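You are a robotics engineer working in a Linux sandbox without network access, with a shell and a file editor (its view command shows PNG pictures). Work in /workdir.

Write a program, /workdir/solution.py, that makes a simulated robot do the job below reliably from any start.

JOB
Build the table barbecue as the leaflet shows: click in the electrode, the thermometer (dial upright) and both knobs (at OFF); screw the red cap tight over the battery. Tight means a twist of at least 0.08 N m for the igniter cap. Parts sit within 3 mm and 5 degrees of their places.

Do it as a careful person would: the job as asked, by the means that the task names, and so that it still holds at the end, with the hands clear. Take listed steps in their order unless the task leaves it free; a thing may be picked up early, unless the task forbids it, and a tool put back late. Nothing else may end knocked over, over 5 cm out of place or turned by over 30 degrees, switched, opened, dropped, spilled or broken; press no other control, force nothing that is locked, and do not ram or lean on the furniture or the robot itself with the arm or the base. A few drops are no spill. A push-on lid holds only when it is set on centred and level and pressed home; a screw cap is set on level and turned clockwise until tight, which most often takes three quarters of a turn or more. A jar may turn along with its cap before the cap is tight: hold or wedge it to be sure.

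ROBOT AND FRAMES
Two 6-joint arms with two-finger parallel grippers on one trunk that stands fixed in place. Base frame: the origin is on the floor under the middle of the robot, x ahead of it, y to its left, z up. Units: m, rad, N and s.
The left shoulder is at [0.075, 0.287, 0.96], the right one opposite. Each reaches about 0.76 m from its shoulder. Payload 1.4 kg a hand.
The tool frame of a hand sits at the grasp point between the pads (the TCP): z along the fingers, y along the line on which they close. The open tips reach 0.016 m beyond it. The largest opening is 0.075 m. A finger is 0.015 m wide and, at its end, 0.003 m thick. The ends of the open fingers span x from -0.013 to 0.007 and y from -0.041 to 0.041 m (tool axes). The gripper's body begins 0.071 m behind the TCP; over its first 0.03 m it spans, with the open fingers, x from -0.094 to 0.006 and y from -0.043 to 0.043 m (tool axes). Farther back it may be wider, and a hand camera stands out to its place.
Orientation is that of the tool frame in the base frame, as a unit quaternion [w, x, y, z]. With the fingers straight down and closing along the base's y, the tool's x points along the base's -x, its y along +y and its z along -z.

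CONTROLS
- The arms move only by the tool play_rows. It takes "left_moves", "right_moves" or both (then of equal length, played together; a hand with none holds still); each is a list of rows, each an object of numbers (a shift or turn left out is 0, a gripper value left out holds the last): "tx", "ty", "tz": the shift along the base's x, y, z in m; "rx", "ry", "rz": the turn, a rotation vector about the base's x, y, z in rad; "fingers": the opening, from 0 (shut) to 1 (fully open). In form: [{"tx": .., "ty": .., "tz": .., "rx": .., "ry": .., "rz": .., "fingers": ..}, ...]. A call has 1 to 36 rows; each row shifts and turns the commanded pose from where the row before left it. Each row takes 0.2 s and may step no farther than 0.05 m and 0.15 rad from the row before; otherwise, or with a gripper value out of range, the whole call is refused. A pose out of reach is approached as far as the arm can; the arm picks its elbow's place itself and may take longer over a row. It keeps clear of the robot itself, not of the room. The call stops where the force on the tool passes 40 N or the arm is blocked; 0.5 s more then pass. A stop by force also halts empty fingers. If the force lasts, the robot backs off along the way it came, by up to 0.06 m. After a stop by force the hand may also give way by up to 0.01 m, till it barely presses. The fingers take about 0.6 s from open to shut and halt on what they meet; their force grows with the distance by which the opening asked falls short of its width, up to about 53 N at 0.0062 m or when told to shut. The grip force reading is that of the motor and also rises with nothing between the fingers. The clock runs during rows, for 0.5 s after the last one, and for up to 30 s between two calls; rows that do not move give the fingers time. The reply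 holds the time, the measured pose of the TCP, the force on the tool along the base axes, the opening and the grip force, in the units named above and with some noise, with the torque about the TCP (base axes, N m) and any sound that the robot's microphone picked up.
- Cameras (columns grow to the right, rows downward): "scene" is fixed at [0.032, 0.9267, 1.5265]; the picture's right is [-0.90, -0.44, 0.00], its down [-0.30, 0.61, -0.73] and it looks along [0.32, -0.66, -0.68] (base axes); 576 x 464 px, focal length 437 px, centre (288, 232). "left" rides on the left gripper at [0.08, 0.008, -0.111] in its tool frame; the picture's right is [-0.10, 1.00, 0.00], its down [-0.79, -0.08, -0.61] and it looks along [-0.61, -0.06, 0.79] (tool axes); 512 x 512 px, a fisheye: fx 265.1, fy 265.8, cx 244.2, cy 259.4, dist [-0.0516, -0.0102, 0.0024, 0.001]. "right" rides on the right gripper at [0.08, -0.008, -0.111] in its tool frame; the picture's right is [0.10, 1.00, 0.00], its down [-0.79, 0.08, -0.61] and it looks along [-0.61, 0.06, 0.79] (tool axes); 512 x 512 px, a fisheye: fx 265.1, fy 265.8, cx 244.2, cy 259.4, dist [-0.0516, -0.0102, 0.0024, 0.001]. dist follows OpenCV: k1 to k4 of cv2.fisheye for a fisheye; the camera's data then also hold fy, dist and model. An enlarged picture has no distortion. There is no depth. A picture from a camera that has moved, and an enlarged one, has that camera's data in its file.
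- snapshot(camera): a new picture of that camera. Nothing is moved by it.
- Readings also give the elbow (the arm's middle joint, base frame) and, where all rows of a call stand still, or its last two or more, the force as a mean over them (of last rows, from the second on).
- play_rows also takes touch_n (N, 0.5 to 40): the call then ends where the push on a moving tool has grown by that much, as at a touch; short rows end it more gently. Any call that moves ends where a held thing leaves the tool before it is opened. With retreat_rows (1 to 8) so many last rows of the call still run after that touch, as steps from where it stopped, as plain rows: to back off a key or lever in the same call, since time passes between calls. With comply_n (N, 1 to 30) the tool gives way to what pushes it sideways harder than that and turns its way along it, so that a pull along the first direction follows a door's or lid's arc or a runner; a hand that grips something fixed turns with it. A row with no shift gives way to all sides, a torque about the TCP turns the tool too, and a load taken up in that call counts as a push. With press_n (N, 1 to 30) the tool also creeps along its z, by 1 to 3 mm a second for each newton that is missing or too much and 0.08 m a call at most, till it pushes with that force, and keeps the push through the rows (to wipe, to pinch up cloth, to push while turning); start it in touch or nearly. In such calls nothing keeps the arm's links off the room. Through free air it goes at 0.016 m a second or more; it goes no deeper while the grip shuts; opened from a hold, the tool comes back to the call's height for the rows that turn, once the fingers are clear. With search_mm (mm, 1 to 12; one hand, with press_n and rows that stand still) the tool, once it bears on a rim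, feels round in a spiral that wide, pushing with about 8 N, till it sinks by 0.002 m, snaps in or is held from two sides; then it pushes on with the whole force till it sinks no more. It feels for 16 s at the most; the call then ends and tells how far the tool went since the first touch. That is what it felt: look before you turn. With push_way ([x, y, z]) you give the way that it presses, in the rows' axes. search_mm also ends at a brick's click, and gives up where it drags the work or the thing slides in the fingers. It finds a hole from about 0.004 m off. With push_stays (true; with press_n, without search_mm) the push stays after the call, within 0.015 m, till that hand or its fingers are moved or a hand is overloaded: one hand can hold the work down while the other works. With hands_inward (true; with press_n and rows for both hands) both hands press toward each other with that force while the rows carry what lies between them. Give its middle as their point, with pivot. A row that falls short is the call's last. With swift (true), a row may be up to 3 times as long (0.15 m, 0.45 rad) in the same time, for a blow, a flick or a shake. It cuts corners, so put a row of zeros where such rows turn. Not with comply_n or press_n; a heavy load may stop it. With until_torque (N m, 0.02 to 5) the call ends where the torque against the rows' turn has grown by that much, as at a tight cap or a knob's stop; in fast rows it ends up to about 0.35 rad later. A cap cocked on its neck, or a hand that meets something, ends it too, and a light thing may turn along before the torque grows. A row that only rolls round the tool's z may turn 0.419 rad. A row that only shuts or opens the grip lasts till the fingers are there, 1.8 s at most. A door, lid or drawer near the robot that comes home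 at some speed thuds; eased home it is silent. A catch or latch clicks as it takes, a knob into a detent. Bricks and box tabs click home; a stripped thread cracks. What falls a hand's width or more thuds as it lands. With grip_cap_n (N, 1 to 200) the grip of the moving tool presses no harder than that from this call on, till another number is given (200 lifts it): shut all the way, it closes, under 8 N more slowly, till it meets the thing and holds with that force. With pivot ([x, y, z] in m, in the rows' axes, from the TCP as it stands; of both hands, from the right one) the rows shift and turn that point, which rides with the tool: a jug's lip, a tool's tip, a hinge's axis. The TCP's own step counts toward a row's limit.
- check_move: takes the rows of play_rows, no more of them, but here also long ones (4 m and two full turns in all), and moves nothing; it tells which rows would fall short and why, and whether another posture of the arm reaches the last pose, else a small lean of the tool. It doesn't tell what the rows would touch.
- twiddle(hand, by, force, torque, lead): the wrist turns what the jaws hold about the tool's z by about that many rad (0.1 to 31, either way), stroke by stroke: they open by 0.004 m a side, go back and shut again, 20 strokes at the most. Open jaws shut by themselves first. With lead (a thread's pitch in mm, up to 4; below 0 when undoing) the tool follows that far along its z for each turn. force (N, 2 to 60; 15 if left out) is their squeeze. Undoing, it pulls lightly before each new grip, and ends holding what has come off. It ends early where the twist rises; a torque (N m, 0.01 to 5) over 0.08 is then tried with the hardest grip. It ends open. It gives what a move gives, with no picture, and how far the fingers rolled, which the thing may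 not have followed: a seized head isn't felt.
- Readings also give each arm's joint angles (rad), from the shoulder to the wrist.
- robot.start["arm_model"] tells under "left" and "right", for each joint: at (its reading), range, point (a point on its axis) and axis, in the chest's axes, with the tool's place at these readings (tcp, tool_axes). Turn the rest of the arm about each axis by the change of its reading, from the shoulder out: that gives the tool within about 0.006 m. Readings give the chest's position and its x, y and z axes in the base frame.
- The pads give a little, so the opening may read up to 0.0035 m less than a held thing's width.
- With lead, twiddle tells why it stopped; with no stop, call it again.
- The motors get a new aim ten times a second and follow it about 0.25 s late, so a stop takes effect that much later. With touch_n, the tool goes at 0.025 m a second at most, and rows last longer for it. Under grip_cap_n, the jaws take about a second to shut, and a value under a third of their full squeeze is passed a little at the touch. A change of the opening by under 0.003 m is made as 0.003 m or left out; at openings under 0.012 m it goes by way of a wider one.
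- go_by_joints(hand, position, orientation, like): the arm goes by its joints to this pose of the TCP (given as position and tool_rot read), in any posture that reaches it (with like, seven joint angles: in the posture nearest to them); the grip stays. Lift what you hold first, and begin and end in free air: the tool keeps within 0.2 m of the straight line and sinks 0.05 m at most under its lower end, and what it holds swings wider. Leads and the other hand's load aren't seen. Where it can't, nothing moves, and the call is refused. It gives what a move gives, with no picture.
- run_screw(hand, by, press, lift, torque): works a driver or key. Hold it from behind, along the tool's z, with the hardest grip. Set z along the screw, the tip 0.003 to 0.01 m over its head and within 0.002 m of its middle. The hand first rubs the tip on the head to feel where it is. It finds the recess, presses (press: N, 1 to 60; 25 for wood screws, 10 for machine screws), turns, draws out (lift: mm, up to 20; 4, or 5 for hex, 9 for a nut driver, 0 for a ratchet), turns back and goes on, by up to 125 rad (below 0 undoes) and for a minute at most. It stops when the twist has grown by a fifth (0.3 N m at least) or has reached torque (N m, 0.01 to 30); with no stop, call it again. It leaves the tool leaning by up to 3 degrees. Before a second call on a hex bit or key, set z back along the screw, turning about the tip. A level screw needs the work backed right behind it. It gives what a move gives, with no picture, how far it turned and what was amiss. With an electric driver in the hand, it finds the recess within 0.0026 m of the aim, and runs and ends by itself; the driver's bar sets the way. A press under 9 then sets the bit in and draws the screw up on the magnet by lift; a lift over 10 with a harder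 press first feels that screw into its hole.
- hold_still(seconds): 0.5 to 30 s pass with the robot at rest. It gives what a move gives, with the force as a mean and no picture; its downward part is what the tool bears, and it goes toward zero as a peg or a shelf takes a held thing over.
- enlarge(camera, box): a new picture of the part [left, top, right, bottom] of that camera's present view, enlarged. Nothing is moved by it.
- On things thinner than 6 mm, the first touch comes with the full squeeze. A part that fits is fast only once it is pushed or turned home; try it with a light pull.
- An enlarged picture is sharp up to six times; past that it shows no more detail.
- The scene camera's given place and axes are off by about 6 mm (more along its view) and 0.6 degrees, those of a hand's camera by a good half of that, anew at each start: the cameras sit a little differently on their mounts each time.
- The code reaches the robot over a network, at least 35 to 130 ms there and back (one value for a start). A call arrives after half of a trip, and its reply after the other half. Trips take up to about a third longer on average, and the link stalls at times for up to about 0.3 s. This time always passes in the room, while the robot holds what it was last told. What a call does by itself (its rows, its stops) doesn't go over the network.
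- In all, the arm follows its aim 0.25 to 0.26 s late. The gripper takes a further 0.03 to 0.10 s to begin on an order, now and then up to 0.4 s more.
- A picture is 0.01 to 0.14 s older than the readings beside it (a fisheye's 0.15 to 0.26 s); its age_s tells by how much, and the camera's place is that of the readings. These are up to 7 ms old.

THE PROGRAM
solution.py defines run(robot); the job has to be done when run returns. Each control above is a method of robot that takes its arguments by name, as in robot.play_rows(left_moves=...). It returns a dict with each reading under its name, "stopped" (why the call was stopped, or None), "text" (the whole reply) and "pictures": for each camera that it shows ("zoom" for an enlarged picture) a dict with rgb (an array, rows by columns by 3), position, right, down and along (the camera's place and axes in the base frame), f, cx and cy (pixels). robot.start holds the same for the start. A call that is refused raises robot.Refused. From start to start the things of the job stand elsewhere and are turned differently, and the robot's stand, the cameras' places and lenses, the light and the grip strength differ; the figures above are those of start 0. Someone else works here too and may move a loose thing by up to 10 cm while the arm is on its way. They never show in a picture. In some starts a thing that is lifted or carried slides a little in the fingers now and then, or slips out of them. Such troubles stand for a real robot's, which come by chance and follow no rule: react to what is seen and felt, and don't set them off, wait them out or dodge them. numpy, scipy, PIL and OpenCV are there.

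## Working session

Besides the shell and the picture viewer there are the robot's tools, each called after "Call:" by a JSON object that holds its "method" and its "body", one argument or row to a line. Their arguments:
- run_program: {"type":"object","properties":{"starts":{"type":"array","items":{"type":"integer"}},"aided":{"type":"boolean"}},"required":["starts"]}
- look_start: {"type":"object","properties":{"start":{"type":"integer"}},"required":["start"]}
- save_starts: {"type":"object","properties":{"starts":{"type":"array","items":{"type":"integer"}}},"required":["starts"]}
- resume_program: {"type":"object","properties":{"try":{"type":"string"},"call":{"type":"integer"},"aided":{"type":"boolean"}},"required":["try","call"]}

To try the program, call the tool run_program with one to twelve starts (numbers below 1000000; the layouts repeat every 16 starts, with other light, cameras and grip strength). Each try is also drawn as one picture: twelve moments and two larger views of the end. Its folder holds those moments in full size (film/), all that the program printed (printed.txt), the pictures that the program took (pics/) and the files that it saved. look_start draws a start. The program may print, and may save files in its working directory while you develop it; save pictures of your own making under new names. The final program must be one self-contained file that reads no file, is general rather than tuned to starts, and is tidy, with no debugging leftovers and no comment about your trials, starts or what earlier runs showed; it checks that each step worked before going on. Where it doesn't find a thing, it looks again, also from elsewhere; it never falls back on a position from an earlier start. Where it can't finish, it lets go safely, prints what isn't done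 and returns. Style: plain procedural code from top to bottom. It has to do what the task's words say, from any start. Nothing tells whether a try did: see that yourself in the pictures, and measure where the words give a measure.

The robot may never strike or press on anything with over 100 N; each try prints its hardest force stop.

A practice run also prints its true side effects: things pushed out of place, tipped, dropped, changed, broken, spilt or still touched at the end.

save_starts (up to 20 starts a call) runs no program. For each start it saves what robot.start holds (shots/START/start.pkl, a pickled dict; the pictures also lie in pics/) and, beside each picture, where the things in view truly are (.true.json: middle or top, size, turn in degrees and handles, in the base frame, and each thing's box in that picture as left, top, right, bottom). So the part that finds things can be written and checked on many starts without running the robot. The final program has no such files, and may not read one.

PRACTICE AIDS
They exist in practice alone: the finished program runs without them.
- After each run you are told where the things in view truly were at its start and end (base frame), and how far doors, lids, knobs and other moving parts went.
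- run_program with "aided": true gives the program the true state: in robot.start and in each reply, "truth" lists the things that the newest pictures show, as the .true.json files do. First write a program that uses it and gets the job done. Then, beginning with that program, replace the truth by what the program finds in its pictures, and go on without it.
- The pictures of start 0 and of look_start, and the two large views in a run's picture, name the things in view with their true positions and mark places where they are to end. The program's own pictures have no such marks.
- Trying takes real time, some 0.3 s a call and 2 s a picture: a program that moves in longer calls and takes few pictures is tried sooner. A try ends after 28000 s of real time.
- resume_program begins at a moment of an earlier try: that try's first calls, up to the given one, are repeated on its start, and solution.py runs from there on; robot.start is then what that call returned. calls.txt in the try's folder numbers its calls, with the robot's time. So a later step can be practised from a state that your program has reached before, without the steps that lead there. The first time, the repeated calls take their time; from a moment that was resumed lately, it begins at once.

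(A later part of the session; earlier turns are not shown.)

```bash
cd /workdir && cat src/k_handle.py
```

```text
# ---------------------------------------------------------------- taking and laying down

SEATED = doubt(1, 1, 1, 1)


def look_at(name, hand):
    """A wide picture for the surroundings and the thing; whether it is where it is believed to be."""
    lens = picture(hand)
    take_bearings(lens)
    return observe(name, lens)


def look_closely(name, hand):
    return observe(name, picture(hand, corners_of(name)))


def opening_for(name, plan):
    """The widest opening, up to the usual one, that the neighbours leave room for."""
    tools, bodies = (where(name) @ plan["tool"])[None], obstacles(name)
    gaps = plan["width"] + np.linspace(kind_of(name)["slack"], 7 * MM, 4)
    return gaps[np.argmin([hand_crowding(tools, gap, bodies)[0] + 0.15 * k for k, gap in enumerate(gaps)])]


def way_up(name, T):
    """The way out for open fingers: plumb, unless the jaws slant."""
    return unit(UP - T[2, 1] * T[:3, 1]) if name in FALLEN or abs(T[2, 1]) > 0.3 and not holder_of(name) else UP


def way_out(hand, T, lift, gap, name):
    """Two poses that lead from T into the open: a little up, then up and aside if there is more room that way."""
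    dots, bodies, up = hand_at(gap)["shell"]["dots"], obstacles(name), way_up(name, T)
    if holder_of(name):
        dots = np.vstack([dots, carry(NODES[name]["T"], kind_of(name)["shell"]["dots"][::2])])
    first = shift(*up * min(lift, 0.02 if holder_of(name) else 0.012)) @ T
    asides = [(0, 0)] + [(r * np.cos(a), r * np.sin(a)) for r in (0.008, 0.018) for a in np.arange(8) * np.pi / 4]
    ends = np.array([shift(x, y, lift) @ shift(*0.03 * up * (1, 1, 0)) @ T for x, y in asides])
    room = np.minimum(clearance(carry(ends, dots), bodies, 0.012), clearance(carry((first + ends) / 2, dots), bodies, 0.012))
    reach = np.minimum(arm_room(hand, joints_for(hand, ends)), 0.1)
    return first, ends[np.argmax(room + 0.2 * reach - 0.25 * norm(np.array(asides)))]


def confirm(name, hand):
    """Looks at a thing and at its neighbours."""
    lens = picture(hand)
    take_bearings(lens)
    if not any([observe(name, lens), look_closely(name, hand)]):
        lose(name)
        raise Trouble("it is not where it was")
    check_places(lens, name, "firebox")


def look_over(name, hand):
    travel(hand, view_of(hand, middle_of(name), distances=(0.24, 0.3)))
    confirm(name, hand)


def check_ends(name, lens, lead):
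    """The electrode's two ends, and the cup's top and bottom, can only be told apart from close by."""
    flip = shift(0, 0, 0.024 if name == "electrode" else 0.0226) @ pose(rot_x(np.pi))
    kept, flipped = (sight(name, lens, where(name) @ T, doubt(2, 1, 0.3, 3), 3, 1)["score"] for T in (np.eye(4), flip))
    if flipped > kept + lead:
        NODES[name]["T"] = NODES[name]["T"] @ flip
        loosen(name, NODES[name]["wander"])
        if name == "cup":
            FALLEN.add(name)
        raise Trouble("it lies the other way round")


def grasp(name, plan):
    """Shuts the fingers on a thing; gives up, and says so, where a closer look shows that the plan does not suit."""
    hand, gap = plan["hand"], opening_for(name, plan)
    pad = carry(inverse(plan["tool"]), plan["point"])[None]

    def approach():
        T = standing(name) @ plan["tool"]
        return (T,) + way_out(hand, T, lift_at(where(name)), gap, name)

    def cost():
        costs = hold_costs(plan["tool"][None], np.array([plan["width"]]), standing(name)[None], obstacles(name))
        return costs[HANDS.index(hand), 0, 0]

    planned = cost()
    travel(hand, approach()[2], gap=gap)
    for first in (True, False):
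        confirm(name, hand)
        if LOST or cost() > planned + 2.5:
            return False
        home_in(hand, approach()[2], pad, 2.5 * MM, tries=3)
        glide(hand, approach()[1], 0.2, wait=2)
        lens = picture(hand, corners_of(name))
        if observe(name, lens) is not False or not first:
            break
        glide(hand, approach()[2], 0.2, wait=2)
    if name == "electrode" or name == "cup" and times_lost(name) and tilt_of(where(name)) < 1:
        check_ends(name, lens, 0.04 if name == "electrode" else 0.22)
    T, low, _ = approach()
    home_in(hand, low, pad, 1.2 * MM, 3 * DEG, 2 * DEG, 3)
    if norm(offset_to(hand, low, pad)[:2]) > 6 * MM:
        raise Trouble("something is in the hand's way")
    lower(hand, T, pad, 0.004, way_up(name, T))
    if offset_to(hand, T, pad)[2] < -6 * MM:
        raise Trouble("the hand does not get down to it")
    set_fingers(hand, 0, kind_of(name)["squeeze"])
    if abs(ARMS[hand]["gap"] - plan["width"]) > 5 * MM:
        loosen(name, NODES[name]["wander"])
        raise Trouble("the fingers missed it")
    note_grip(name, hand, plan)
    return True


def take(name, plan):
    hand = plan["hand"]
    if not grasp(name, plan):
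        return False
    for T in way_out(hand, where(hand), lift_at(where(name)), ARMS[hand]["gap"], name):
        glide(hand, T, 0.25, wait=2)
    check_load(name, picture(hand, corners_of(name)))
    return True


def find_marks(name, hand):
    """Turns what is believed of a round thing about its axis to where its marks are seen, and tells whether they are."""
    node, lens = NODES[name], picture(hand, corners_of(name))
    observe(name, lens)
    turn = turn_to_marks(name, lens, where(name))
    if turn is None:
        return False
    node["T"] = node["T"] @ turn
    if holder_of(name):
        node["point"] = carry(inverse(turn), node["point"])
    loosen(name, np.r_[0, 0, 0, node["T"][:3, 2] * 2 * DEG][:, None])
    observe(name, lens)
    return True


def note_grip(name, hand, plan):
    """The jaws centre and square what they hold; it can still slide and turn between the pads."""
    T = inverse(where(hand)) @ where(name)
    point = carry(T, plan["point"]) * (1, 0, 1)
    R = rot(np.cross(T[:3, :3] @ plan["tool"][:3, 1], (0, 1, 0))) @ T[:3, :3]
    T = pose(R, point - R @ plan["point"])
    arm = lever(T[:3, 3] - point)
    NODES[name]["origin"] = [("table", NODES[name]["T"], 1.0)] * (NODES[name]["parent"] == "table" and name not in FALLEN)
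    FALLEN.discard(name)
    set_node(name, hand, T, arm @ np.diag([MM, 0.5 * MM, MM, 1.5 * DEG, 2 * DEG, 1.5 * DEG]), point=plan["point"], seat=None,
             astray=False, width=plan["width"], wander=arm @ np.diag([2 * MM, 0.3 * MM, 2 * MM, DEG, 4 * DEG, DEG]))
    set_grip_camera(name, hand)


def check_load(name, lens):
    """Looks at the held thing; if it is in plain view but not as it was held, it is sought in all the ways that it can
    swing or roll between the pads."""
    hand, node = holder_of(name), NODES[name]
    if observe(name, lens) is not False:
        return
    if share_in_view(name, lens) < 0.65 * share_in_view(name, lens, [(hand_at(ARMS[hand]["gap"])["mesh"], where(hand))]):
        return
    axes = [np.eye(3)[1]] + [node["T"][:3, k] for k, kind_name in enumerate(("hood", "burner")) if node["kind"] == kind_name]
    pivot, spread = carry(node["T"], node["point"]), 1.5 * both(where(hand)[:3, :3]) @ node["wander"]
    swings = [where(hand) @ pose(rot(a * axis), pivot) @ shift(*-pivot) @ node["T"]
              for axis in axes for a in np.arange(-56, 57, 8) * DEG]
    best = max((sight(name, lens, T, spread, 1) for T in swings), key=lambda result: result["score"] * min(result["count"], 80))
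    if best["score"] < (0.33 if name == "hood" else 0.38):
        node["astray"] = True
        raise Trouble("it has shifted in the fingers")
    set_node(name, hand, inverse(where(hand)) @ best["T"], node["wander"])
    take_fit(name, camera_on(name, lens), best, mesh_error(name, camera_on(name, lens)))


def let_go(name, hand, host, slack):
    if holder_of(name):
        reparent(name, host)
    set_fingers(hand, NODES[name]["width"] + slack)
    loosen(name, SEATED)
    NODES[name]["wander"] = 2 * SEATED
    for T in way_out(hand, where(hand), lift_at(where(name)), ARMS[hand]["gap"], name):
        glide(hand, T, 0.15, wait=2)


def tool_for(name, host, seat, height):
    """The tool's pose that holds the thing this high over a seat in the host's frame."""
    return raised(where(host) @ seat, height) @ inverse(NODES[name]["T"])


def set_down(name, host, seat):
    """Stands the held thing on a flat place; if it is let go askew, or not as it was believed to be held, it has to be
    looked for again."""
    hand, astray, foot = holder_of(name), NODES[name]["astray"], NODES[name]["T"][None, :3, 3]
    askew = min(abs(tilt_of(seat) - tilt_of(rest)) for rest in kind_of(name)["rests"]) > 2 * DEG
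    travel(hand, tool_for(name, host, seat, 0.03))
    lens = picture(hand)
    take_bearings(lens)
    if not astray:
        if not askew:
            check_load(name, lens)
        home_in(hand, tool_for(name, host, seat, 0.03), foot, 3 * MM, tries=2)
        glide(hand, tool_for(name, host, seat, 0.007), 0.2, wait=2)
    lower(hand, tool_for(name, host, seat, -0.002 if askew else -0.008), foot, 0.004 if astray else 0.002)
    if askew or astray:
        FALLEN.add(name)
        let_go(name, hand, host, 0.02)
        return lose(name, True)
    let_go(name, hand, host, 9 * MM)
    T = NODES[name]["T"]
    T = pose(rot(np.cross(T[:3, :3] @ seat[2, :3], UP)) @ T[:3, :3], (T[0, 3], T[1, 3], seat[2, 3]))
    set_node(name, host, T, doubt(3, 0.1, 0.1, 3), wander=WANDERS.get(name, ON_TABLE))
    confirm(name, hand)


def push_aside(name, push):
    hand, tip, back = push["hand"], np.array([(0, 0, 0.014)]), shift(0, 0, -0.04)
    kind_of(name)["pushes"] += 1
    look_over(name, hand)
    if LOST:
        return
    travel(hand, where(name) @ push["tools"][0] @ back, gap=0.0)
    look_at(name, hand)
    start, end = where(name) @ push["tools"]
    home_in(hand, start @ back, tip, 2 * MM, tries=3)
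    glide(hand, start @ shift(0, 0, -0.012), 0.2, wait=2)
    lower(hand, start @ shift(0, 0, 0.005 * push["pressed"]), tip, 0.004, -start[:3, 2])
    glide(hand, end, 0.08, wait=2, **dict(press_n=4, push_way=[0, 0, -1]) if push["pressed"] else {})
    set_node(name, "table", inverse(where("table")) @ shift(*push["move"]) @ where(name), doubt(4, 0.1, 0.1, 5))
    glide(hand, shift(*-4 * MM * unit(push["move"])) @ end @ back, 0.2, wait=2)
    look_over(name, hand)


# ---------------------------------------------------------------- putting in

PROBES = MM * np.array([(0, 0), (0, 0), (0, 1), (0, -1), (1.3, 0), (-1.3, 0), (2.5, 0), (-2.5, 0)])


def look_at_seat(name, seat, closely=True):
    """Looks at the held part and at what it goes into; tells whether that was in its place."""
    hand, host = holder_of(name), host_of(name)
    lens = picture(hand)
    seen = take_bearings(lens) if host == "firebox" else observe(host, lens)
    if closely and not is_long(name):
        lens = picture(hand, corners_of(name))
    check_load(name, lens)
    return seen


def line_up(name, seat, height, tolerance, lean):
    """Looks and corrects in turn until the held part is over its seat."""
    hand, twist = holder_of(name), rule_of(name)["twist"]
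    for turn in range(4):
        look_at_seat(name, seat, closely=turn == 0)
        aim, foot = tool_for(name, host_of(name), seat, height), NODES[name]["T"][None, :3, 3]
        swing, cost = norm(seat_error(name, seat)[3:5]), reach_costs(raised(aim, -height)[None], height)[HANDS.index(hand), 0]
        if swing > 3.5 * DEG and cost >= NEVER or swing > 8 * DEG and cost > REGRIP + 1:
            raise Trouble("it has swung too far in the fingers")
        if home_in(hand, aim, foot, tolerance * (1 + turn / 5), lean, twist, 3):
            return


def seat_error(name, seat):
    return step_to(seat, inverse(where(host_of(name))) @ where(name))


def come_to_gate(name, seat, lift):
    """Brings the held part from above, where it is best seen, through the narrow places to just over its seat."""
    hand, host, rule = holder_of(name), host_of(name), rule_of(name)
    line_up(name, seat, lift, 2 * MM, 1.2 * DEG)
    for height in rule["narrows"]:
        glide(hand, tool_for(name, host, seat, height), 0.2, wait=2)
        line_up(name, seat, height, MM, 2.5 * DEG)
        lower(hand, tool_for(name, host, seat, rule["gate"] + MM), NODES[name]["T"][None, :3, 3], 0.004)
    if not len(rule["narrows"]):
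        glide(hand, tool_for(name, host, seat, rule["gate"] + MM), 0.2, wait=2)


def feed_in(name, seat):
    """Lowers the held part into its seat. Where it comes to rest on a rim, it is lifted and tried a little aside;
    where a rim has held up one end, it is brought in anew, away from that end."""
    hand, host, rule = holder_of(name), host_of(name), rule_of(name)
    lift = max(lift_at(where(host) @ seat), rule["gate"] + 0.008)
    above = np.array([tool_for(name, host, seat, lift + extra) for extra in (0.03, 0.02, 0.01, 0)])
    travel(hand, above[np.argmin(reach_costs(above, 0)[HANDS.index(hand)] + np.arange(4))])
    if look_at_seat(name, seat, False) is False and host == "firebox":
        raise Trouble("the firebox is not where it was")
    glide(hand, tool_for(name, host, seat, lift), 0.2, wait=2)
    come_to_gate(name, seat, lift)
    RIG["heard"] = ""
    across, away = (inverse(where(host)) @ where(hand))[:2, 1], np.zeros(2)
    for ahead, aside in PROBES:
        tried = shift(*away + aside * across + ahead * across[::-1] * (1, -1), 0) @ seat
        for leeway in (2.5 * MM, 3 * MM, 1.0):
            line_up(name, tried, rule["gate"], 0.65 * MM, 2.5 * DEG)
            foot = NODES[name]["T"][None, :3, 3]
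            if lower(hand, tool_for(name, host, tried, 0 if rule["drop"] or name == "cap" else -4 * MM), foot, leeway=leeway):
                break
        look_at_seat(name, seat)
        height, lean = seat_error(name, seat)[2], np.cross(seat_error(name, seat)[3:], UP)[:2]
        tipped = norm(lean) > 4 * DEG and is_long(name)
        if height < rule["home"] and not tipped and norm(seat_error(name, seat)[:2]) < 5.5 * MM:
            return
        if tipped:
            away = np.clip(away + 1.2 * MM * unit(lean), -3 * MM, 3 * MM)
            glide(hand, lifted(hand, max(lift - height, 0)), 0.15, wait=2)
            come_to_gate(name, shift(*away, 0) @ seat, lift)
        elif height < rule["gate"] - 7 * MM:
            glide(hand, lifted(hand, rule["gate"] + 5 * MM - height), 0.1)
            glide(hand, tool_for(name, host, seat, rule["gate"] + MM), 0.1)
        else:
            shove(hand, foot, max(rule["gate"] - height, 3 * MM) * UP)
    raise Trouble("it does not go in")


def square_up(name, seat):
    """Stands the held part upright on the axis of its seat, as high and as turned as it is."""
    error, host = seat_error(name, seat), host_of(name)
    upright = seat @ spin(yaw_of(inverse(where(host) @ seat) @ where(name)))
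    home_in(holder_of(name), tool_for(name, host, upright, error[2] + MM), NODES[name]["T"][None, :3, 3], MM, 1.5 * DEG, 3 * DEG, 4)


def press_home(name, seat):
    """Presses till the part has been heard to click; it may have done so as it was lowered."""
    hand, force = holder_of(name), rule_of(name)["press"]
    for push in (force, 1.4 * force, 1.5 * force):
        if push > force:
            square_up(name, seat)
        play(hand, [{}] * 15, press_n=push, push_way=[0, 0, -1])
        play(hand, [{}] * 6, press_n=1, push_way=[0, 0, -1])
        if "snap" in RIG["heard"]:
            return
        look_at_seat(name, seat)
    if seat_error(name, seat)[2] > 1.5 * MM:
        raise Trouble("it does not click")
```

```bash
cd /workdir && cat src/l_turn.py src/m_job.py
```

```text
# ---------------------------------------------------------------- turning what stands in its seat

THREAD = 2 * MM
TIGHT = 0.13


def orbit(name, tool, angles):
    """The poses of a tool when it has gone round the upright axis of a thing by these angles."""
    point = where(name)[:3, 3]
    return np.array([shift(*point) @ spin(a) @ shift(*-point) @ tool for a in angles])


def free_turn(name, hand, tool, wanted):
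    """How much of a turn round the thing the arm has room for, starting from this pose."""
    angles = np.linspace(0, wanted, 2 + int(abs(wanted) / 0.05))
    tools = orbit(name, tool, angles)
    q = joints_for(hand, tools)
    dots = hand_at(ARMS[hand]["gap"] + 0.004)["shell"]["dots"]
    reach = np.minimum(arm_room(hand, q) / 0.07, arm_room(hand, joints_for(hand, raised(tools, 0.035))) / 0.03)
    room = np.minimum(reach, clearance(carry(tools, dots), obstacles(name)) / 0.002)
    fine = (room >= min(room[0], 1)) & (clearance(forearm_points(hand, np.nan_to_num(q)), room_bodies()) > 0.01)
    return angles[max(np.argmin(np.r_[fine, False]) - 1, 0)]


def go_round(name, hand, angle, sink=0.0, pace=0.7):
    shares = np.linspace(0, 1, 2 + int(abs(angle) / 0.03))
    tools = orbit(name, where(hand), angle * shares)
    tools[:, 2, 3] -= sink * shares
    if drive(hand, joints_for(hand, tools), pace, 2):
        raise Trouble("the hand was stopped while it turned")


def reach_back(name, hand, grip, angle):
    """Opens, goes back round the thing and lines up on it again; grip is the tool's pose in the thing's frame."""
    set_fingers(hand, NODES[name]["width"] + 0.012)
    go_round(name, hand, free_turn(name, hand, where(hand), angle))
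    for _ in range(2):
        observe(host_of(name), picture(hand))
        aim = where(name) @ grip
        aim = orbit(name, aim, [yaw_of(where(hand) @ inverse(aim))])[0]
        if home_in(hand, aim, inverse(grip)[None, :3, 3], MM, 2 * DEG, 9 * DEG, 3):
            break


def screw_tight(name, seat):
    """Turns the cap clockwise, stroke by stroke, till it resists with more than the twist that the leaflet asks for."""
    hand, arm = holder_of(name), ARMS[holder_of(name)]
    grip = pose(pointing(0), (0, 0, 0.024))
    set_node(name, "firebox", raised(seat, 0.003), doubt(0.3, 1, 0.5, 0), wander=doubt(0.3, 1, 0.5, 0))
    readings = []
    for stroke in range(36):
        room = -free_turn(name, hand, where(hand), -2.1 if stroke else -1.05)
        steps = int(np.ceil(room / 0.45))
        for step in range(steps):
            go_round(name, hand, -room / steps, THREAD * room / steps / (2 * np.pi))
            readings.append(arm["torque"][2])
            if len(readings) > 6 and np.median(readings[-3:]) > np.percentile(readings, 30) + TIGHT:
                return
        reach_back(name, hand, grip, 2.1)
        set_fingers(hand, 0, 30)
        if abs(arm["gap"] - NODES[name]["width"]) > 4 * MM:
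            raise Trouble("the fingers missed it")
    raise Trouble("it does not get tight")


def turn_wanted(name, seat):
    """How far the thermometer has to be turned; the cap always goes on clockwise."""
    return -2.0 if name == "cap" else -yaw_of(inverse(where(host_of(name)) @ seat) @ where(name))


def plan_turn(name, seat):
    """The grip on a round part in its seat from which it can be turned farthest the way it has to go."""
    facts, wanted = kind_of(name), turn_wanted(name, seat)
    standing = spin(yaw_of(inverse(where(host_of(name)) @ seat) @ where(name)))
    costs = seat_stop(name, seat @ standing, facts["tools"], facts["widths"], obstacles(name))["costs"]
    steps = np.arange(2 + int(abs(wanted) / (2 * np.pi) * ROUND))
    worst = np.maximum.accumulate([np.roll(costs, -k if wanted > 0 else k, 2) for k in steps])
    short = steps[-1] - steps
    total = (worst + (facts["costs"] + facts["shunned"])[..., None]).T + 0.5 * short + REGRIP * (short > 0) + 30 * (steps == 0)
    start, way, side, _ = np.unravel_index(total.argmin(), total.shape)
    return dict(hand=HANDS[side], tool=spin(2 * np.pi * start / ROUND) @ facts["tools"][way], point=facts["points"][way],
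                width=facts["widths"][way], way=way, cost=total.min())


def set_upright(name, seat):
    """Turns the thermometer in its grommet as far as this grip allows, and tells whether its dial came upright."""
    hand = holder_of(name)
    for turn in range(7):
        if not find_marks(name, hand):
            raise Trouble("its dial is not to be seen")
        wanted = turn_wanted(name, seat)
        room = free_turn(name, hand, where(hand), wanted)
        if abs(wanted) >= 1.5 * DEG and abs(room) >= min(0.5 * abs(wanted), 0.1):
            go_round(name, hand, room)
        elif tilt_of(where(name)) > 3 * DEG and turn < 4:
            square_up(name, seat)
        else:
            break
    return abs(turn_wanted(name, seat)) < 2.5 * DEG


# ---------------------------------------------------------------- the job

ATTEMPTS = 7
LAID = ("cup", "burner", "tent", "grate", "hood")
STARTED = ("cap", "thermometer")
IN_SEAT = doubt(0.7, 0.4, 0.5, 0.6)


def seat_miss(name, seat):
    """How far a part is from its seat, as a share of the 3 mm and 5 degrees that are allowed."""
    facts, T = kind_of(name), inverse(where(host_of(name))) @ where(name)
    middle = (facts["shell"]["low"] + facts["shell"]["high"]) / 2 * UP
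    turned_by = min(norm(step_to(S, T)[3:]) for S in alike(facts, seat))
    return max(norm(carry(T, middle) - carry(seat, middle)) / (3 * MM),
               (tilt_of(T) if facts["turns"] == ROUND else turned_by) / (5 * DEG))


def check_layer(kind_name, hand, newest=None):
    """Looks at the seated parts of a kind; one that does not sit right has to be done again. Tells whether all showed."""
    lens, shown = picture(hand), True
    take_bearings(lens)
    for name in things(kind_name):
        if NODES[name]["seat"] is None:
            continue
        if name != newest and share_in_view(name, lens) < 0.4:
            shown = False
            continue
        seen = observe(name, lens, tries=10)
        if (name == newest or not seen) and look_closely(name, hand):
            seen = True
        if not seen and observe(name, lens, 2, 12, 0.33 if kind_name == "grate" else 0.42) is False:
            lose(name, True)
        elif seat_miss(name, NODES[name]["seat"]) > 1:
            NODES[name]["seat"] = None
    return shown


def check_seated(name, hand):
    """Looks at a part that was let go at its seat, and at its fellows."""
    kind_name = NODES[name]["kind"]
    if not check_layer(kind_name, hand, name) and all(kind != kind_name for kind, _ in open_seats()):
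        travel(hand, view_of(hand, middle_of("firebox")))
        check_layer(kind_name, hand)
    if name not in things() or NODES[name]["seat"] is None:
        raise Trouble("it does not sit right")


def make_fast(name, seat, release):
    """Turns and presses home the held part, which stands in its seat, and lets go; tells whether it is done.

    The cap and the thermometer are left standing where one grip is not enough or something goes wrong."""
    hand, host = holder_of(name), host_of(name)
    try:
        done = name != "thermometer" or set_upright(name, seat)
        if done and rule_of(name)["press"]:
            press_home(name, seat)
        if name == "cap":
            screw_tight(name, release)
    except Trouble:
        if name in STARTED and name in things():
            let_go(name, hand, host, 7 * MM)
        raise
    let_go(name, hand, host, 7 * MM)
    if done:
        rest = min(alike(kind_of(name), seat), key=lambda T: norm(step_to(T, seat if name in STARTED else release)[3:]))
        set_node(name, host, rest, IN_SEAT, wander=3 * SEATED, seat=seat)
        RIG["daring"] = 0.0
    if rule_of(name)["press"] or name == "cap":
        look_at(name, hand)
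    else:
        check_seated(name, hand)
    return done


def started(name, seat):
    """Whether a part that is not to be pulled out again stands in its seat already."""
    if name not in STARTED or NODES[name]["parent"] != host_of(name):
        return False
    error = seat_error(name, seat)
    return norm(error[:2]) < 4 * MM and error[2] < 17 * MM and tilt_of(where(name)) < 12 * DEG


def pick_up(name, seat):
    """Takes a loose part, or pushes it aside or rights it first; returns the plan if it holds the part now."""
    plan = plan_move(name, seat)
    direct = plan["cramped"] if plan["cost"] < NEVER else NEVER
    fetch = plan_fetch(name) if name in FALLEN or direct >= NEVER else dict(cost=NEVER)
    best = min(direct, fetch["cost"] + 4)
    if best > 3.5 + 8 * (name in FALLEN) and NODES[name]["parent"] == "table" and middle_of(name)[2] < table_height() + 0.03:
        push = plan_push(name)
        if push["cost"] < min(best - 2 * kind_of(name)["pushes"], NEVER) - 1.5:
            return push_aside(name, push)
    if best >= NEVER:
        RIG["daring"] = min(RIG["daring"] + 0.35, 1)
        if name in FALLEN:
            lose(name)
        else:
            scan_from(HANDS[int(middle_of(name)[1] < -0.03)], middle_of(name), CHANCE.uniform(-0.6, 0.6))
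        raise Trouble("there is no way to hold it")
    if best < direct:
        if take(name, fetch):
            set_down(name, *plan_rest(name))
        return None
    if not plan["seated"] and plan["host"] == "table":
        scan_from(plan["hand"], (where("table") @ plan["pose"])[:3, 3], 0.0)
        if LOST or name not in things():
            return None
    RIG["grip"] = plan
    if not take(name, plan):
        return None
    if plan["seated"] and NODES[name]["kind"] in MARKS:
        find_marks(name, plan["hand"])
        return plan_move(name, seat)
    return plan


def fit_part(name, seat):
    """Brings one part to its seat, by way of a push or a new grip where that is needed, unless it has to be sought."""
    for _ in range(9):
        if LOST or name not in things():
            return
        if started(name, seat):
            RIG["grip"] = plan = plan_turn(name, seat)
            if plan["cost"] >= NEVER:
                raise Trouble("there is no way to turn it")
            if grasp(name, plan) and make_fast(name, seat, seat):
                return
            continue
        plan = plan_move(name, seat) if holder_of(name) else pick_up(name, seat)
        if not plan:
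            continue
        if plan["cost"] >= NEVER:
            set_down(name, *plan_rest(name))
        elif plan["seated"]:
            feed_in(name, plan["pose"])
            if make_fast(name, seat, plan["pose"]):
                return
        else:
            set_down(name, plan["host"], plan["pose"])
    raise Trouble("no grip brings it to its seat")


def choose_part(kind_name, seat):
    """The part for a seat: one that is under way already, or else the handiest."""
    def loose():
        return [name for name in things(kind_name) if NODES[name]["seat"] is None]

    if LOST or not loose() or not things("firebox"):
        search(["firebox"] + names_of(kind_name) * (not loose()))
    if not loose() or not things("firebox"):
        raise Trouble("it is not to be found")
    names = [name for name in loose() if NODES[name]["parent"] != "table" or name in FALLEN] or loose()
    return names[0] if len(names) == 1 else min(names, key=lambda name: plan_move(name, seat)["cost"])


def back_off(hand):
    """Opens a hand that holds nothing, and lifts it clear of what is near."""
    if not load_of(hand):
        set_fingers(hand, ARMS[hand]["gap"] + 0.008)
    for _ in range(5):
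        above, q = lifted(hand, 0.02), true_joints(hand)
        dots = arm_dots(hand, [q])
        if dots[0, :, 2].min() > table_height() + 0.14 or arm_room(hand, joints_for(hand, above)) < min(arm_room(hand, q), 0.02):
            return
        if clearance(dots + 0.02 * UP, room_bodies())[0] < 0.01 or glide(hand, above, 0.2, wait=0):
            return


def recover(kind_name, attempt):
    """After a mishap the grip that was tried is shunned, and the robot backs off and takes its bearings anew."""
    plan = RIG.pop("grip", None)
    if plan:
        facts = KINDS[kind_name]
        near = np.array([norm(step_to(T, facts["tools"][plan["way"]]) * (9, 9, 9, 1, 1, 1)) < 0.15 for T in facts["tools"]])
        facts["shunned"][HANDS.index(plan["hand"]), near] += 1.0
    hand = max(HANDS, key=lambda hand: norm(where(hand)[:3, 3] - PARKED[hand][:3, 3]))
    back_off(hand)
    if not LOST and things("firebox") and load_of(hand) != "hood":
        scan_from(hand, middle_of("firebox"), 0.3 * attempt * (-1) ** attempt)
        laid = [NODES[name]["kind"] for kind in LAID for name in things(kind) if NODES[name]["seat"] is not None]
        if laid and laid[-1] != "hood":
            check_layer(laid[-1], hand)
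    if load_of(hand) and (attempt % 2 or NODES[load_of(hand)]["astray"]):
        set_down(load_of(hand), *plan_rest(load_of(hand)))


def open_seats():
    """The seats that are still empty, in the leaflet's order; of those for one kind, the far ones come first."""
    ahead = where("firebox")[0, :3] if "firebox" in NODES else np.zeros(3)
    return [(kind_name, seat) for kind_name, rule in SEATS.items()
            for seat in sorted(rule["seats"], key=lambda seat: -round(ahead[0]) * seat[0, 3])
            if not any(np.array_equal(NODES[name]["seat"], seat) for name in things(kind_name))]


def assemble():
    """Fills seat after seat; a mishap is followed by a new attempt, till one kind of part has had too many."""
    mishaps = dict.fromkeys(SEATS, 0)
    for _ in range(80):
        if not open_seats():
            return
        kind_name, seat = open_seats()[0]
        try:
            fit_part(choose_part(kind_name, seat), seat)
            RIG.pop("grip", None)
        except Exception as trouble:
            print(f"{kind_name}: {trouble}")
            try:
                recover(kind_name, mishaps[kind_name])
            except Exception as further:
                print(f"{kind_name}: {further}")
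            mishaps[kind_name] += 1
            if mishaps[kind_name] >= ATTEMPTS + len(SEATS[kind_name]["seats"]):
                return


def clear_hands():
    for hand in sorted(HANDS, key=lambda hand: -norm(where(hand)[:3, 3] - PARKED[hand][:3, 3])):
        for step in (back_off, lambda hand: load_of(hand) and set_down(load_of(hand), *plan_rest(load_of(hand))),
                     lambda hand: travel(hand, PARKED[hand], False)):
            try:
                step(hand)
            except Exception as trouble:
                print(f"{hand} hand: {trouble}")


def run(robot):
    RIG["robot"] = robot
    describe_kinds()
    begin_belief(robot.start)
    for hand in HANDS:
        find_own_fingers(hand, dict(ARMS[hand]["lens"], hand=hand))
    try:
        find_stand()
        survey((0, 0.5, -0.5), set(missing()) - {"rack"})
        RIG["surveyed"] = True
        assemble()
    except Exception as trouble:
        print(trouble)
    clear_hands()
    undone = [kind_name for kind_name, _ in open_seats()]
    print("Not done: " + ", ".join(undone) if undone else "The barbecue is built.")
```

```bash
cd /workdir && cat dev/t96.py; cat dev/ed.py; W=170 ./lg 053_start83 455 545 | head -120
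```

```text
import sys
exec(open('/workdir/dev/rt.py').read())
describe_kinds();log=lambda *a:0
def named(hand):
    b=[(n,(kind_of(n)['shell'],where(n))) for n in things() if not holder_of(n)]
    b+=list(zip(('wall','cupboard'),room_bodies()))+[('trunk',(TRUNK,np.eye(4))),('table',(SLAB,where('table'))),('other',(hand_at(ARMS[other(hand)]['gap'])['shell'],where(other(hand))))]
    if not RIG['surveyed']: b+=[('unseen',(SLAB,raised(where('table'),UNSEEN)))]
    return b
def tight(hand,q,lim=.025):
    d=arm_dots(hand,[q]);nf=len(forearm_points(hand,q));o=[]
    for n,b in named(hand):
        c=clearance(d[:,:-nf],[b],.05)[0];f=clearance(d[:,-nf:],[b],.05)[0]
        if min(c,f)<lim: o.append(f"{n}{'(arm)' if f<c else ''} {min(c,f)/MM:.0f}")
    return ', '.join(o)
def show(hand,goal,margin):
    print('start',where(hand)[:3,3]/MM,tight(hand,true_joints(hand)));print('goal',forward(hand,goal)[:3,3]/MM,'room %.2f'%arm_room(hand,goal),tight(hand,goal));t=time.time()
    try: legs=route(hand,goal,margin)
    except Trouble as e: print(e,time.time()-t);return
    print(len(legs),'legs',time.time()-t)
    for leg in legs:
        for q in list(leg[::max(len(leg)//5,1)])+[leg[-1]]: print('  ',forward(hand,q)[:3,3]/MM,tight(hand,q,.02))
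        print()
def sub(f,a,b):
    f='/workdir/'+(f if '.' in f else 'src/'+f+'.py');s=open(f).read();assert s.count(a)==1,(f,a,s.count(a));open(f,'w').write(s.replace(a,b))
def redef(f,name,text):
    """replace a top-level def by new text"""
    import re
    f='/workdir/'+(f if '.' in f else 'src/'+f+'.py');s=open(f).read();m=re.search(r'^def '+name+r'\(.*?(?=^\S|\Z)',s,re.S|re.M);assert m,name
    tail='\n\n\n' if m.end()<len(s) else '\n\n\n'
    open(f,'w').write(s[:m.start()]+(text.strip('\n')+tail if text.strip() else '')+s[m.end():])
 458 721 see firebox 458 W True 0.60 284 0.5 2.9 3.6 |0.5 -0.2 0.0
 458 721 see tent 1 458 W True 0.78 155 1.2 -2.8 0.2 |-0.0 0.1 -0.1
 459 721 see tent 1 459 Z True 0.75 180 0.1 0.1 0.2 |-0.1 0.1 0.0
 459 721 see thermometer 458 W True 0.69 163 -2.0 -1.0 0.0 |-0.1 -0.2 -0.1
 459 721 see battery 458 W True 0.69 129 -0.0 -0.6 0.0 |-0.0 0.0 -0.2
 459 721 see rack 458 W True 0.70 128 -4.4 4.7 1.6 |0.3 -0.1 2.0
 459 721 friction [0.6 4. 1.2 5. 4.2 3.3] [1.2 3.4 1.1 5. 4.2 4.3]
 459 721 SAVE down tent 1 real 588
 459 721 TAKE tent 1 left cost 0.7
 459 721 TRAVEL left [349. 58. 787.] tilt 35
 459 721 TRAVEL right [230. -490. 890.] tilt 0
 465 734 see firebox 465 W True 0.55 264 0.6 -2.4 -0.8 |-0.3 -0.0 -0.1
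 465 734 see tent 1 465 W True 0.74 155 -0.7 -1.4 0.2 |-0.1 0.1 0.2
 466 734 see tent 1 466 Z True 0.71 185 0.4 -0.0 0.3 |-0.0 0.1 0.1
 466 734 see thermometer 465 W True 0.62 151 0.4 0.1 -0.5 |0.1 -0.1 -0.0
 466 734 see battery 465 W True 0.59 79 0.2 -0.0 -0.2 |0.0 -0.0 0.4
 466 734 see rack 465 W True 0.70 122 -1.3 2.1 0.3 |0.2 -0.1 0.1
 466 734 home_in 0 calls [-2.3 0.6 -1.2] -> [-2.3 0.6 -1.2] rot [0.3 -0.4 0.3]
 468 736 see tent 1 468 Z True 0.68 208 -0.1 0.0 0.2 |-0.1 0.1 0.1
 468 736 home_in 0 calls [0.4 -0.7 0.3] -> [0.4 -0.7 0.3] rot [0.1 -0.2 0.]
 469 737 > [-0.2 0.4 -4.] did [0.9 0.3 -3.8] at [1.3 -0.4 8.6] F [-1.3 0.9 1.1] 
 470 738 > [-0.8 0.2 -4.] did [-1.4 -0.3 -2.4] at [-0.1 -0.8 6.2] F [-0.8 0.4 1.] 
 471 740 > [0. 0.5 -4.] did [-0.4 1. -4.4] at [-0.4 0.2 1.8] F [-1.4 1.2 1.] 
 472 741 > [0.3 -0.1 -2.3] w [-0.6 0. 0.] did [0.2 -1. -1.4] at [-0.3 -0.8 0.5] F [-1.6 0.6 4.2] 
 472 741 lower 4 calls [0.4 -0.7 12.3] -> [-0.3 -0.8 0.5] rot [0.7 1. -0.4]
 476 745 see tent 1 476 Z True 0.55 208 0.3 0.1 0.7 |-0.7 0.1 0.6
 476 745 held 0.6 0.1 -0.5 |0.2 -0.7 -0.8
 476 745 friction [0.8 4. 1. 5. 4.2 3.3] [1.2 3.4 1.1 5. 4.2 4.3]
 476 745 SAVE took tent 1 real 602
 476 745 FEED_IN tent 1 roll 0
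 476 745 TRAVEL left [542. 205. 917.] tilt 34
 476 745 home_in 0 calls [-0. -0. -0.] -> [-0. -0. -0.] rot [0. 0. 0.]
 480 758 see firebox 480 W True 0.67 626 1.3 0.0 1.1 |-0.0 -0.2 0.0
 480 758 see tent 1 480 W True 0.59 145 -0.5 -0.1 -2.5 |0.2 2.4 -0.3
 480 758 SEAT tent 1 believed -2.7 -2.7 87.9 |-2.7 0.1 -0.2 true [-2.5 -3.5 85.] tilt 0 yaw -180
 482 760 see firebox 482 W True 0.71 531 1.2 -0.6 1.1 |-0.1 -0.2 0.1
 482 760 see tent 1 482 W True 0.64 144 -0.0 -0.0 0.0 |0.1 0.0 -0.0
 482 760 SEAT tent 1 believed 0.7 0.7 57.2 |-0.3 0.1 -0.3 true [0.5 -0.5 57.] tilt 0 yaw 179
 482 760 home_in 0 calls [0.6 -0.8 -0.8] -> [0.6 -0.8 -0.8] rot [0.1 0.3 -0.3]
 484 763 see firebox 484 W True 0.70 502 0.6 -0.2 0.5 |-0.0 -0.1 0.1
 484 763 see tent 1 484 W True 0.58 106 -0.1 -0.0 0.2 |-0.1 -0.1 0.0
 484 763 SEAT tent 1 believed 0.2 -0.5 30.2 |-0.1 -0.1 0.1 true [-0.5 -1.5 30.] tilt 0 yaw -180
 485 765 > [0.3 0.2 -0.8] did [-0.2 0.4 -2.2] at [-0.7 0.1 -1.] F [-2.3 0.7 -0.2] 
 486 766 > [0.5 -0.1 0.8] did [0.2 -0.1 0.2] at [-0.4 -0. -0.8] F [-2.5 0.7 -0.5] 
 486 766 home_in 2 calls [-0.5 -0.3 1.2] -> [-0.4 -0. -0.8] rot [-0.1 0.1 0.1]
 487 766 see firebox 487 W True 0.70 497 -0.6 0.1 -0.5 |0.0 0.1 0.0
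 487 766 see tent 1 487 W True 0.63 92 -0.3 -0.0 -0.0 |-0.0 -0.1 -0.0
 487 766 SEAT tent 1 believed 0.1 -0.3 28.7 |0.1 -0.2 0.0 true [-0.5 -1.5 28.] tilt 0 yaw -180
 487 766 home_in 0 calls [-0.3 -0.1 -0.3] -> [-0.3 -0.1 -0.3] rot [-0.2 -0.1 0.]
 488 768 > [0.2 0.1 -2.5] did [1. -0.7 -0.2] at [0.7 -0.8 32.4] F [-0.8 -0. 0.3] 
 489 769 > [-0. 0. -2.5] did [-0.1 0.4 -1.] at [0.7 -0.4 31.4] F [0.1 0.1 0.8] 
 490 770 > [-0.4 0.2 -2.5] did [-0.6 0.2 -3.2] at [0.1 -0.2 28.2] F [-0.4 0.2 0.2] 
 491 771 > [-0.1 0.1 -2.5] did [-0.3 0.5 -3.3] at [-0.2 0.3 24.8] F [-2.3 0.7 -0.3] 
 492 772 > [0.1 -0.2 -2.5] w [-0.6 0. -0.] did [-0.1 -0.3 -3.5] at [-0.3 -0. 21.4] F [-0.5 -0.1 0.6] 
 493 773 > [0.2 0. -2.5] w [-0.6 0. -0.] did [0.2 0.5 -2.8] at [-0.1 0.4 18.6] F [-0.6 0.5 0.7] 
 494 775 > [0.1 -0.3 -2.5] w [-0.6 0. -0.] did [-0.1 0.1 -2.4] at [-0.2 0.5 16.1] F [-0.1 0.3 0.8] 
 495 776 > [0.1 -0.3 -2.5] w [-0.6 0. -0.] did [0.5 0. -2.2] at [0.3 0.6 14.] F [0.1 0.2 0.8] 
 496 777 > [-0.2 -0.3 -2.5] w [-0.6 0. -0.] did [-0.1 -1.6 -3.8] at [0.2 -1. 10.2] F [0. 0. 0.2] 
 497 778 > [-0.1 0.6 -2.5] w [-0.6 0. -0.] did [-0.2 0.2 -1.6] at [-0.1 -0.9 8.6] F [-0.6 0.1 0.3] 
 498 779 > [0. 0.5 -2.5] w [-0.6 0. -0.] did [-0. 0. -1.3] at [-0.1 -0.8 7.3] F [0.1 0. 0.3] 
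 499 780 > [0. 0.5 -2.5] w [-0.6 0. -0.] did [0.1 0.8 -2.4] at [-0. -0. 4.9] F [0.4 0.3 0.7] 
 500 782 > [0. 0. -2.5] w [-0.4 0. -0.] did [0.1 -0.4 -0.7] at [0.1 -0.4 4.2] F [-0.2 0.2 3.5] 
 501 783 > [-0. 0. -2.5] did [2.1 -0.9 -0.4] at [2.2 -1.3 3.8] F [-5.3 1.1 6.4] 
 502 784 > [0. 0. 1.9] did [-0.6 0.2 0.3] at [1.6 -1.1 4.2] F [3.1 -0.5 -0.6] 
 502 784 lower 15 calls [-0.3 -0.1 32.7] -> [1.6 -1.1 4.2] rot [-0.2 -0.7 0.2]
 503 784 see firebox 503 W True 0.62 456 0.4 -0.3 0.5 |-0.0 -0.1 -0.0
 503 784 SEAT tent 1 believed 0.8 1.3 -0.3 |0.6 -0.2 0.2 true [0.5 0.5 0.] tilt 0 yaw -180
 503 784 MAKE_FAST tent 1
 503 784 LET_GO tent 1
 506 789 CHECK_SEATED tent 1
 506 789 CHECK_LAYER tent
 507 789 see firebox 507 W True 0.71 567 0.4 -0.5 0.6 |-0.1 -0.1 0.0
 507 789 see tent 1 507 W True 0.63 93 -0.6 -0.3 -0.3 |0.1 -0.4 0.2
 508 789 see tent 1 508 Z True 0.59 92 -0.2 0.0 -0.1 |0.1 -0.3 0.0
 508 789 SEAT tent 1 believed 0.2 -0.8 -0.2 |-0.2 1.0 -179.8 true [0.5 0.5 0.] tilt 0 yaw 0
 508 789 friction [0.6 4. 1.1 5. 4.2 3.3] [1.2 3.4 1.1 5. 4.2 4.3]
 508 789 SAVE put tent 1 real 635
 508 789 TRAVEL right [354. 54. 927.] tilt 11
 508 789 TRAVEL left [220. 480. 970.] tilt 0
 511 800 see firebox 511 W True 0.61 524 1.6 -1.0 0.8 |-0.0 -0.1 -0.1
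 511 800 see battery 511 W True 0.82 60 0.4 -0.2 -0.1 |-0.0 -0.1 0.0
 511 800 see stand 511 W True 0.86 109 0.0 0.1 -0.6 |0.0 0.1 0.0
 511 800 stand now [-1.9 -10.3] missing 0
 511 800 TAKE tent 2 right cost 6.1
 511 800 TRAVEL right [598. -146. 787.] tilt 30
 514 805 see firebox 514 W True 0.74 94 -1.8 -0.5 -2.1 |-0.1 0.3 0.1
 514 805 see tent 2 514 W True 0.79 158 2.9 1.9 -0.2 |0.0 0.2 -0.2
 515 805 see tent 2 515 Z True 0.78 184 0.0 0.1 0.2 |-0.1 -0.1 0.0
 515 805 see tent 3 514 W True 0.74 172 0.6 1.3 1.0 |0.1 -0.1 -0.2
 515 805 see cap 514 W True 0.82 158 0.6 0.3 -0.0 |-0.1 -0.1 0.6
 516 807 > [-2.1 3.1 -0.6] did [-1.1 3.5 0.1] at [1.1 0.2 0.8] F [2.7 0.7 -0.7] 
 516 807 home_in 1 calls [2.2 -3.3 0.7] -> [1.1 0.2 0.8] rot [-0.2 -0.6 -0.8]
 518 808 see tent 2 518 Z True 0.76 205 0.0 -1.4 -0.6 |-0.0 0.1 -0.0
 519 810 > [2. 1. -1.] did [1.6 0.9 -2.2] at [-0.8 -0.2 -1.] F [-4.5 -1.2 0.6] 
 519 810 home_in 1 calls [-2.3 -1.2 1.2] -> [-0.8 -0.2 -1.] rot [-0.2 0.2 0.2]
 520 811 > [0.5 0.1 -4.] did [0.9 0. -4.1] at [0.2 -0.2 6.9] F [-4.3 -1.3 1.2] 
 521 812 > [-0.1 0.1 -4.] did [1.1 0.8 -1.6] at [1.3 0.6 5.3] F [-0.7 -0.1 1.] 
 522 813 > [-0.8 -0.4 -4.] did [-0.8 -0.5 -5.7] at [0.4 0.1 -0.4] F [-4.7 -1.3 0.4] 
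 522 813 lower 3 calls [-0.8 -0.2 11.] -> [0.4 0.1 -0.4] rot [-0.2 0.5 0.3]
 526 818 see tent 2 526 Z True 0.69 216 -0.0 0.2 -0.2 |0.1 0.0 -0.4
 526 818 held 2.4 0.2 0.9 |0.1 -0.1 0.4
 526 818 friction [0.6 4. 1.1 5. 4.2 3.3] [0.9 3.4 0.4 5. 4.2 4.3]
 526 818 SAVE took tent 2 real 650
 526 818 SET_DOWN tent 2 table [365. 55. 0.]
 526 818 TRAVEL right [349. 50. 789.] tilt 30
 526 818 TROUBLE travel no free way
 526 818 TROUBLE set_down no free way
 526 818 PRINT tent: no free way
 526 818 RECOVER tent
 526 818 BACK_OFF right
 531 832 CHECK_LAYER tent
 532 832 see firebox 532 W False 0.40 215 0.0 0.0 0.0 |0.0 -0.0 -0.0
 532 832 SET_DOWN tent 2 table [365. 55. 0.]
 532 832 TRAVEL right [349. 50. 789.] tilt 30
 532 832 TROUBLE travel no free way
 532 832 TROUBLE set_down no free way
 532 832 TROUBLE recover no free way
 532 832 PRINT tent: no free way
 532 832 SET_DOWN tent 2 table [365. 55. -0.]
 532 832 TRAVEL right [349. 50. 789.] tilt 30
```

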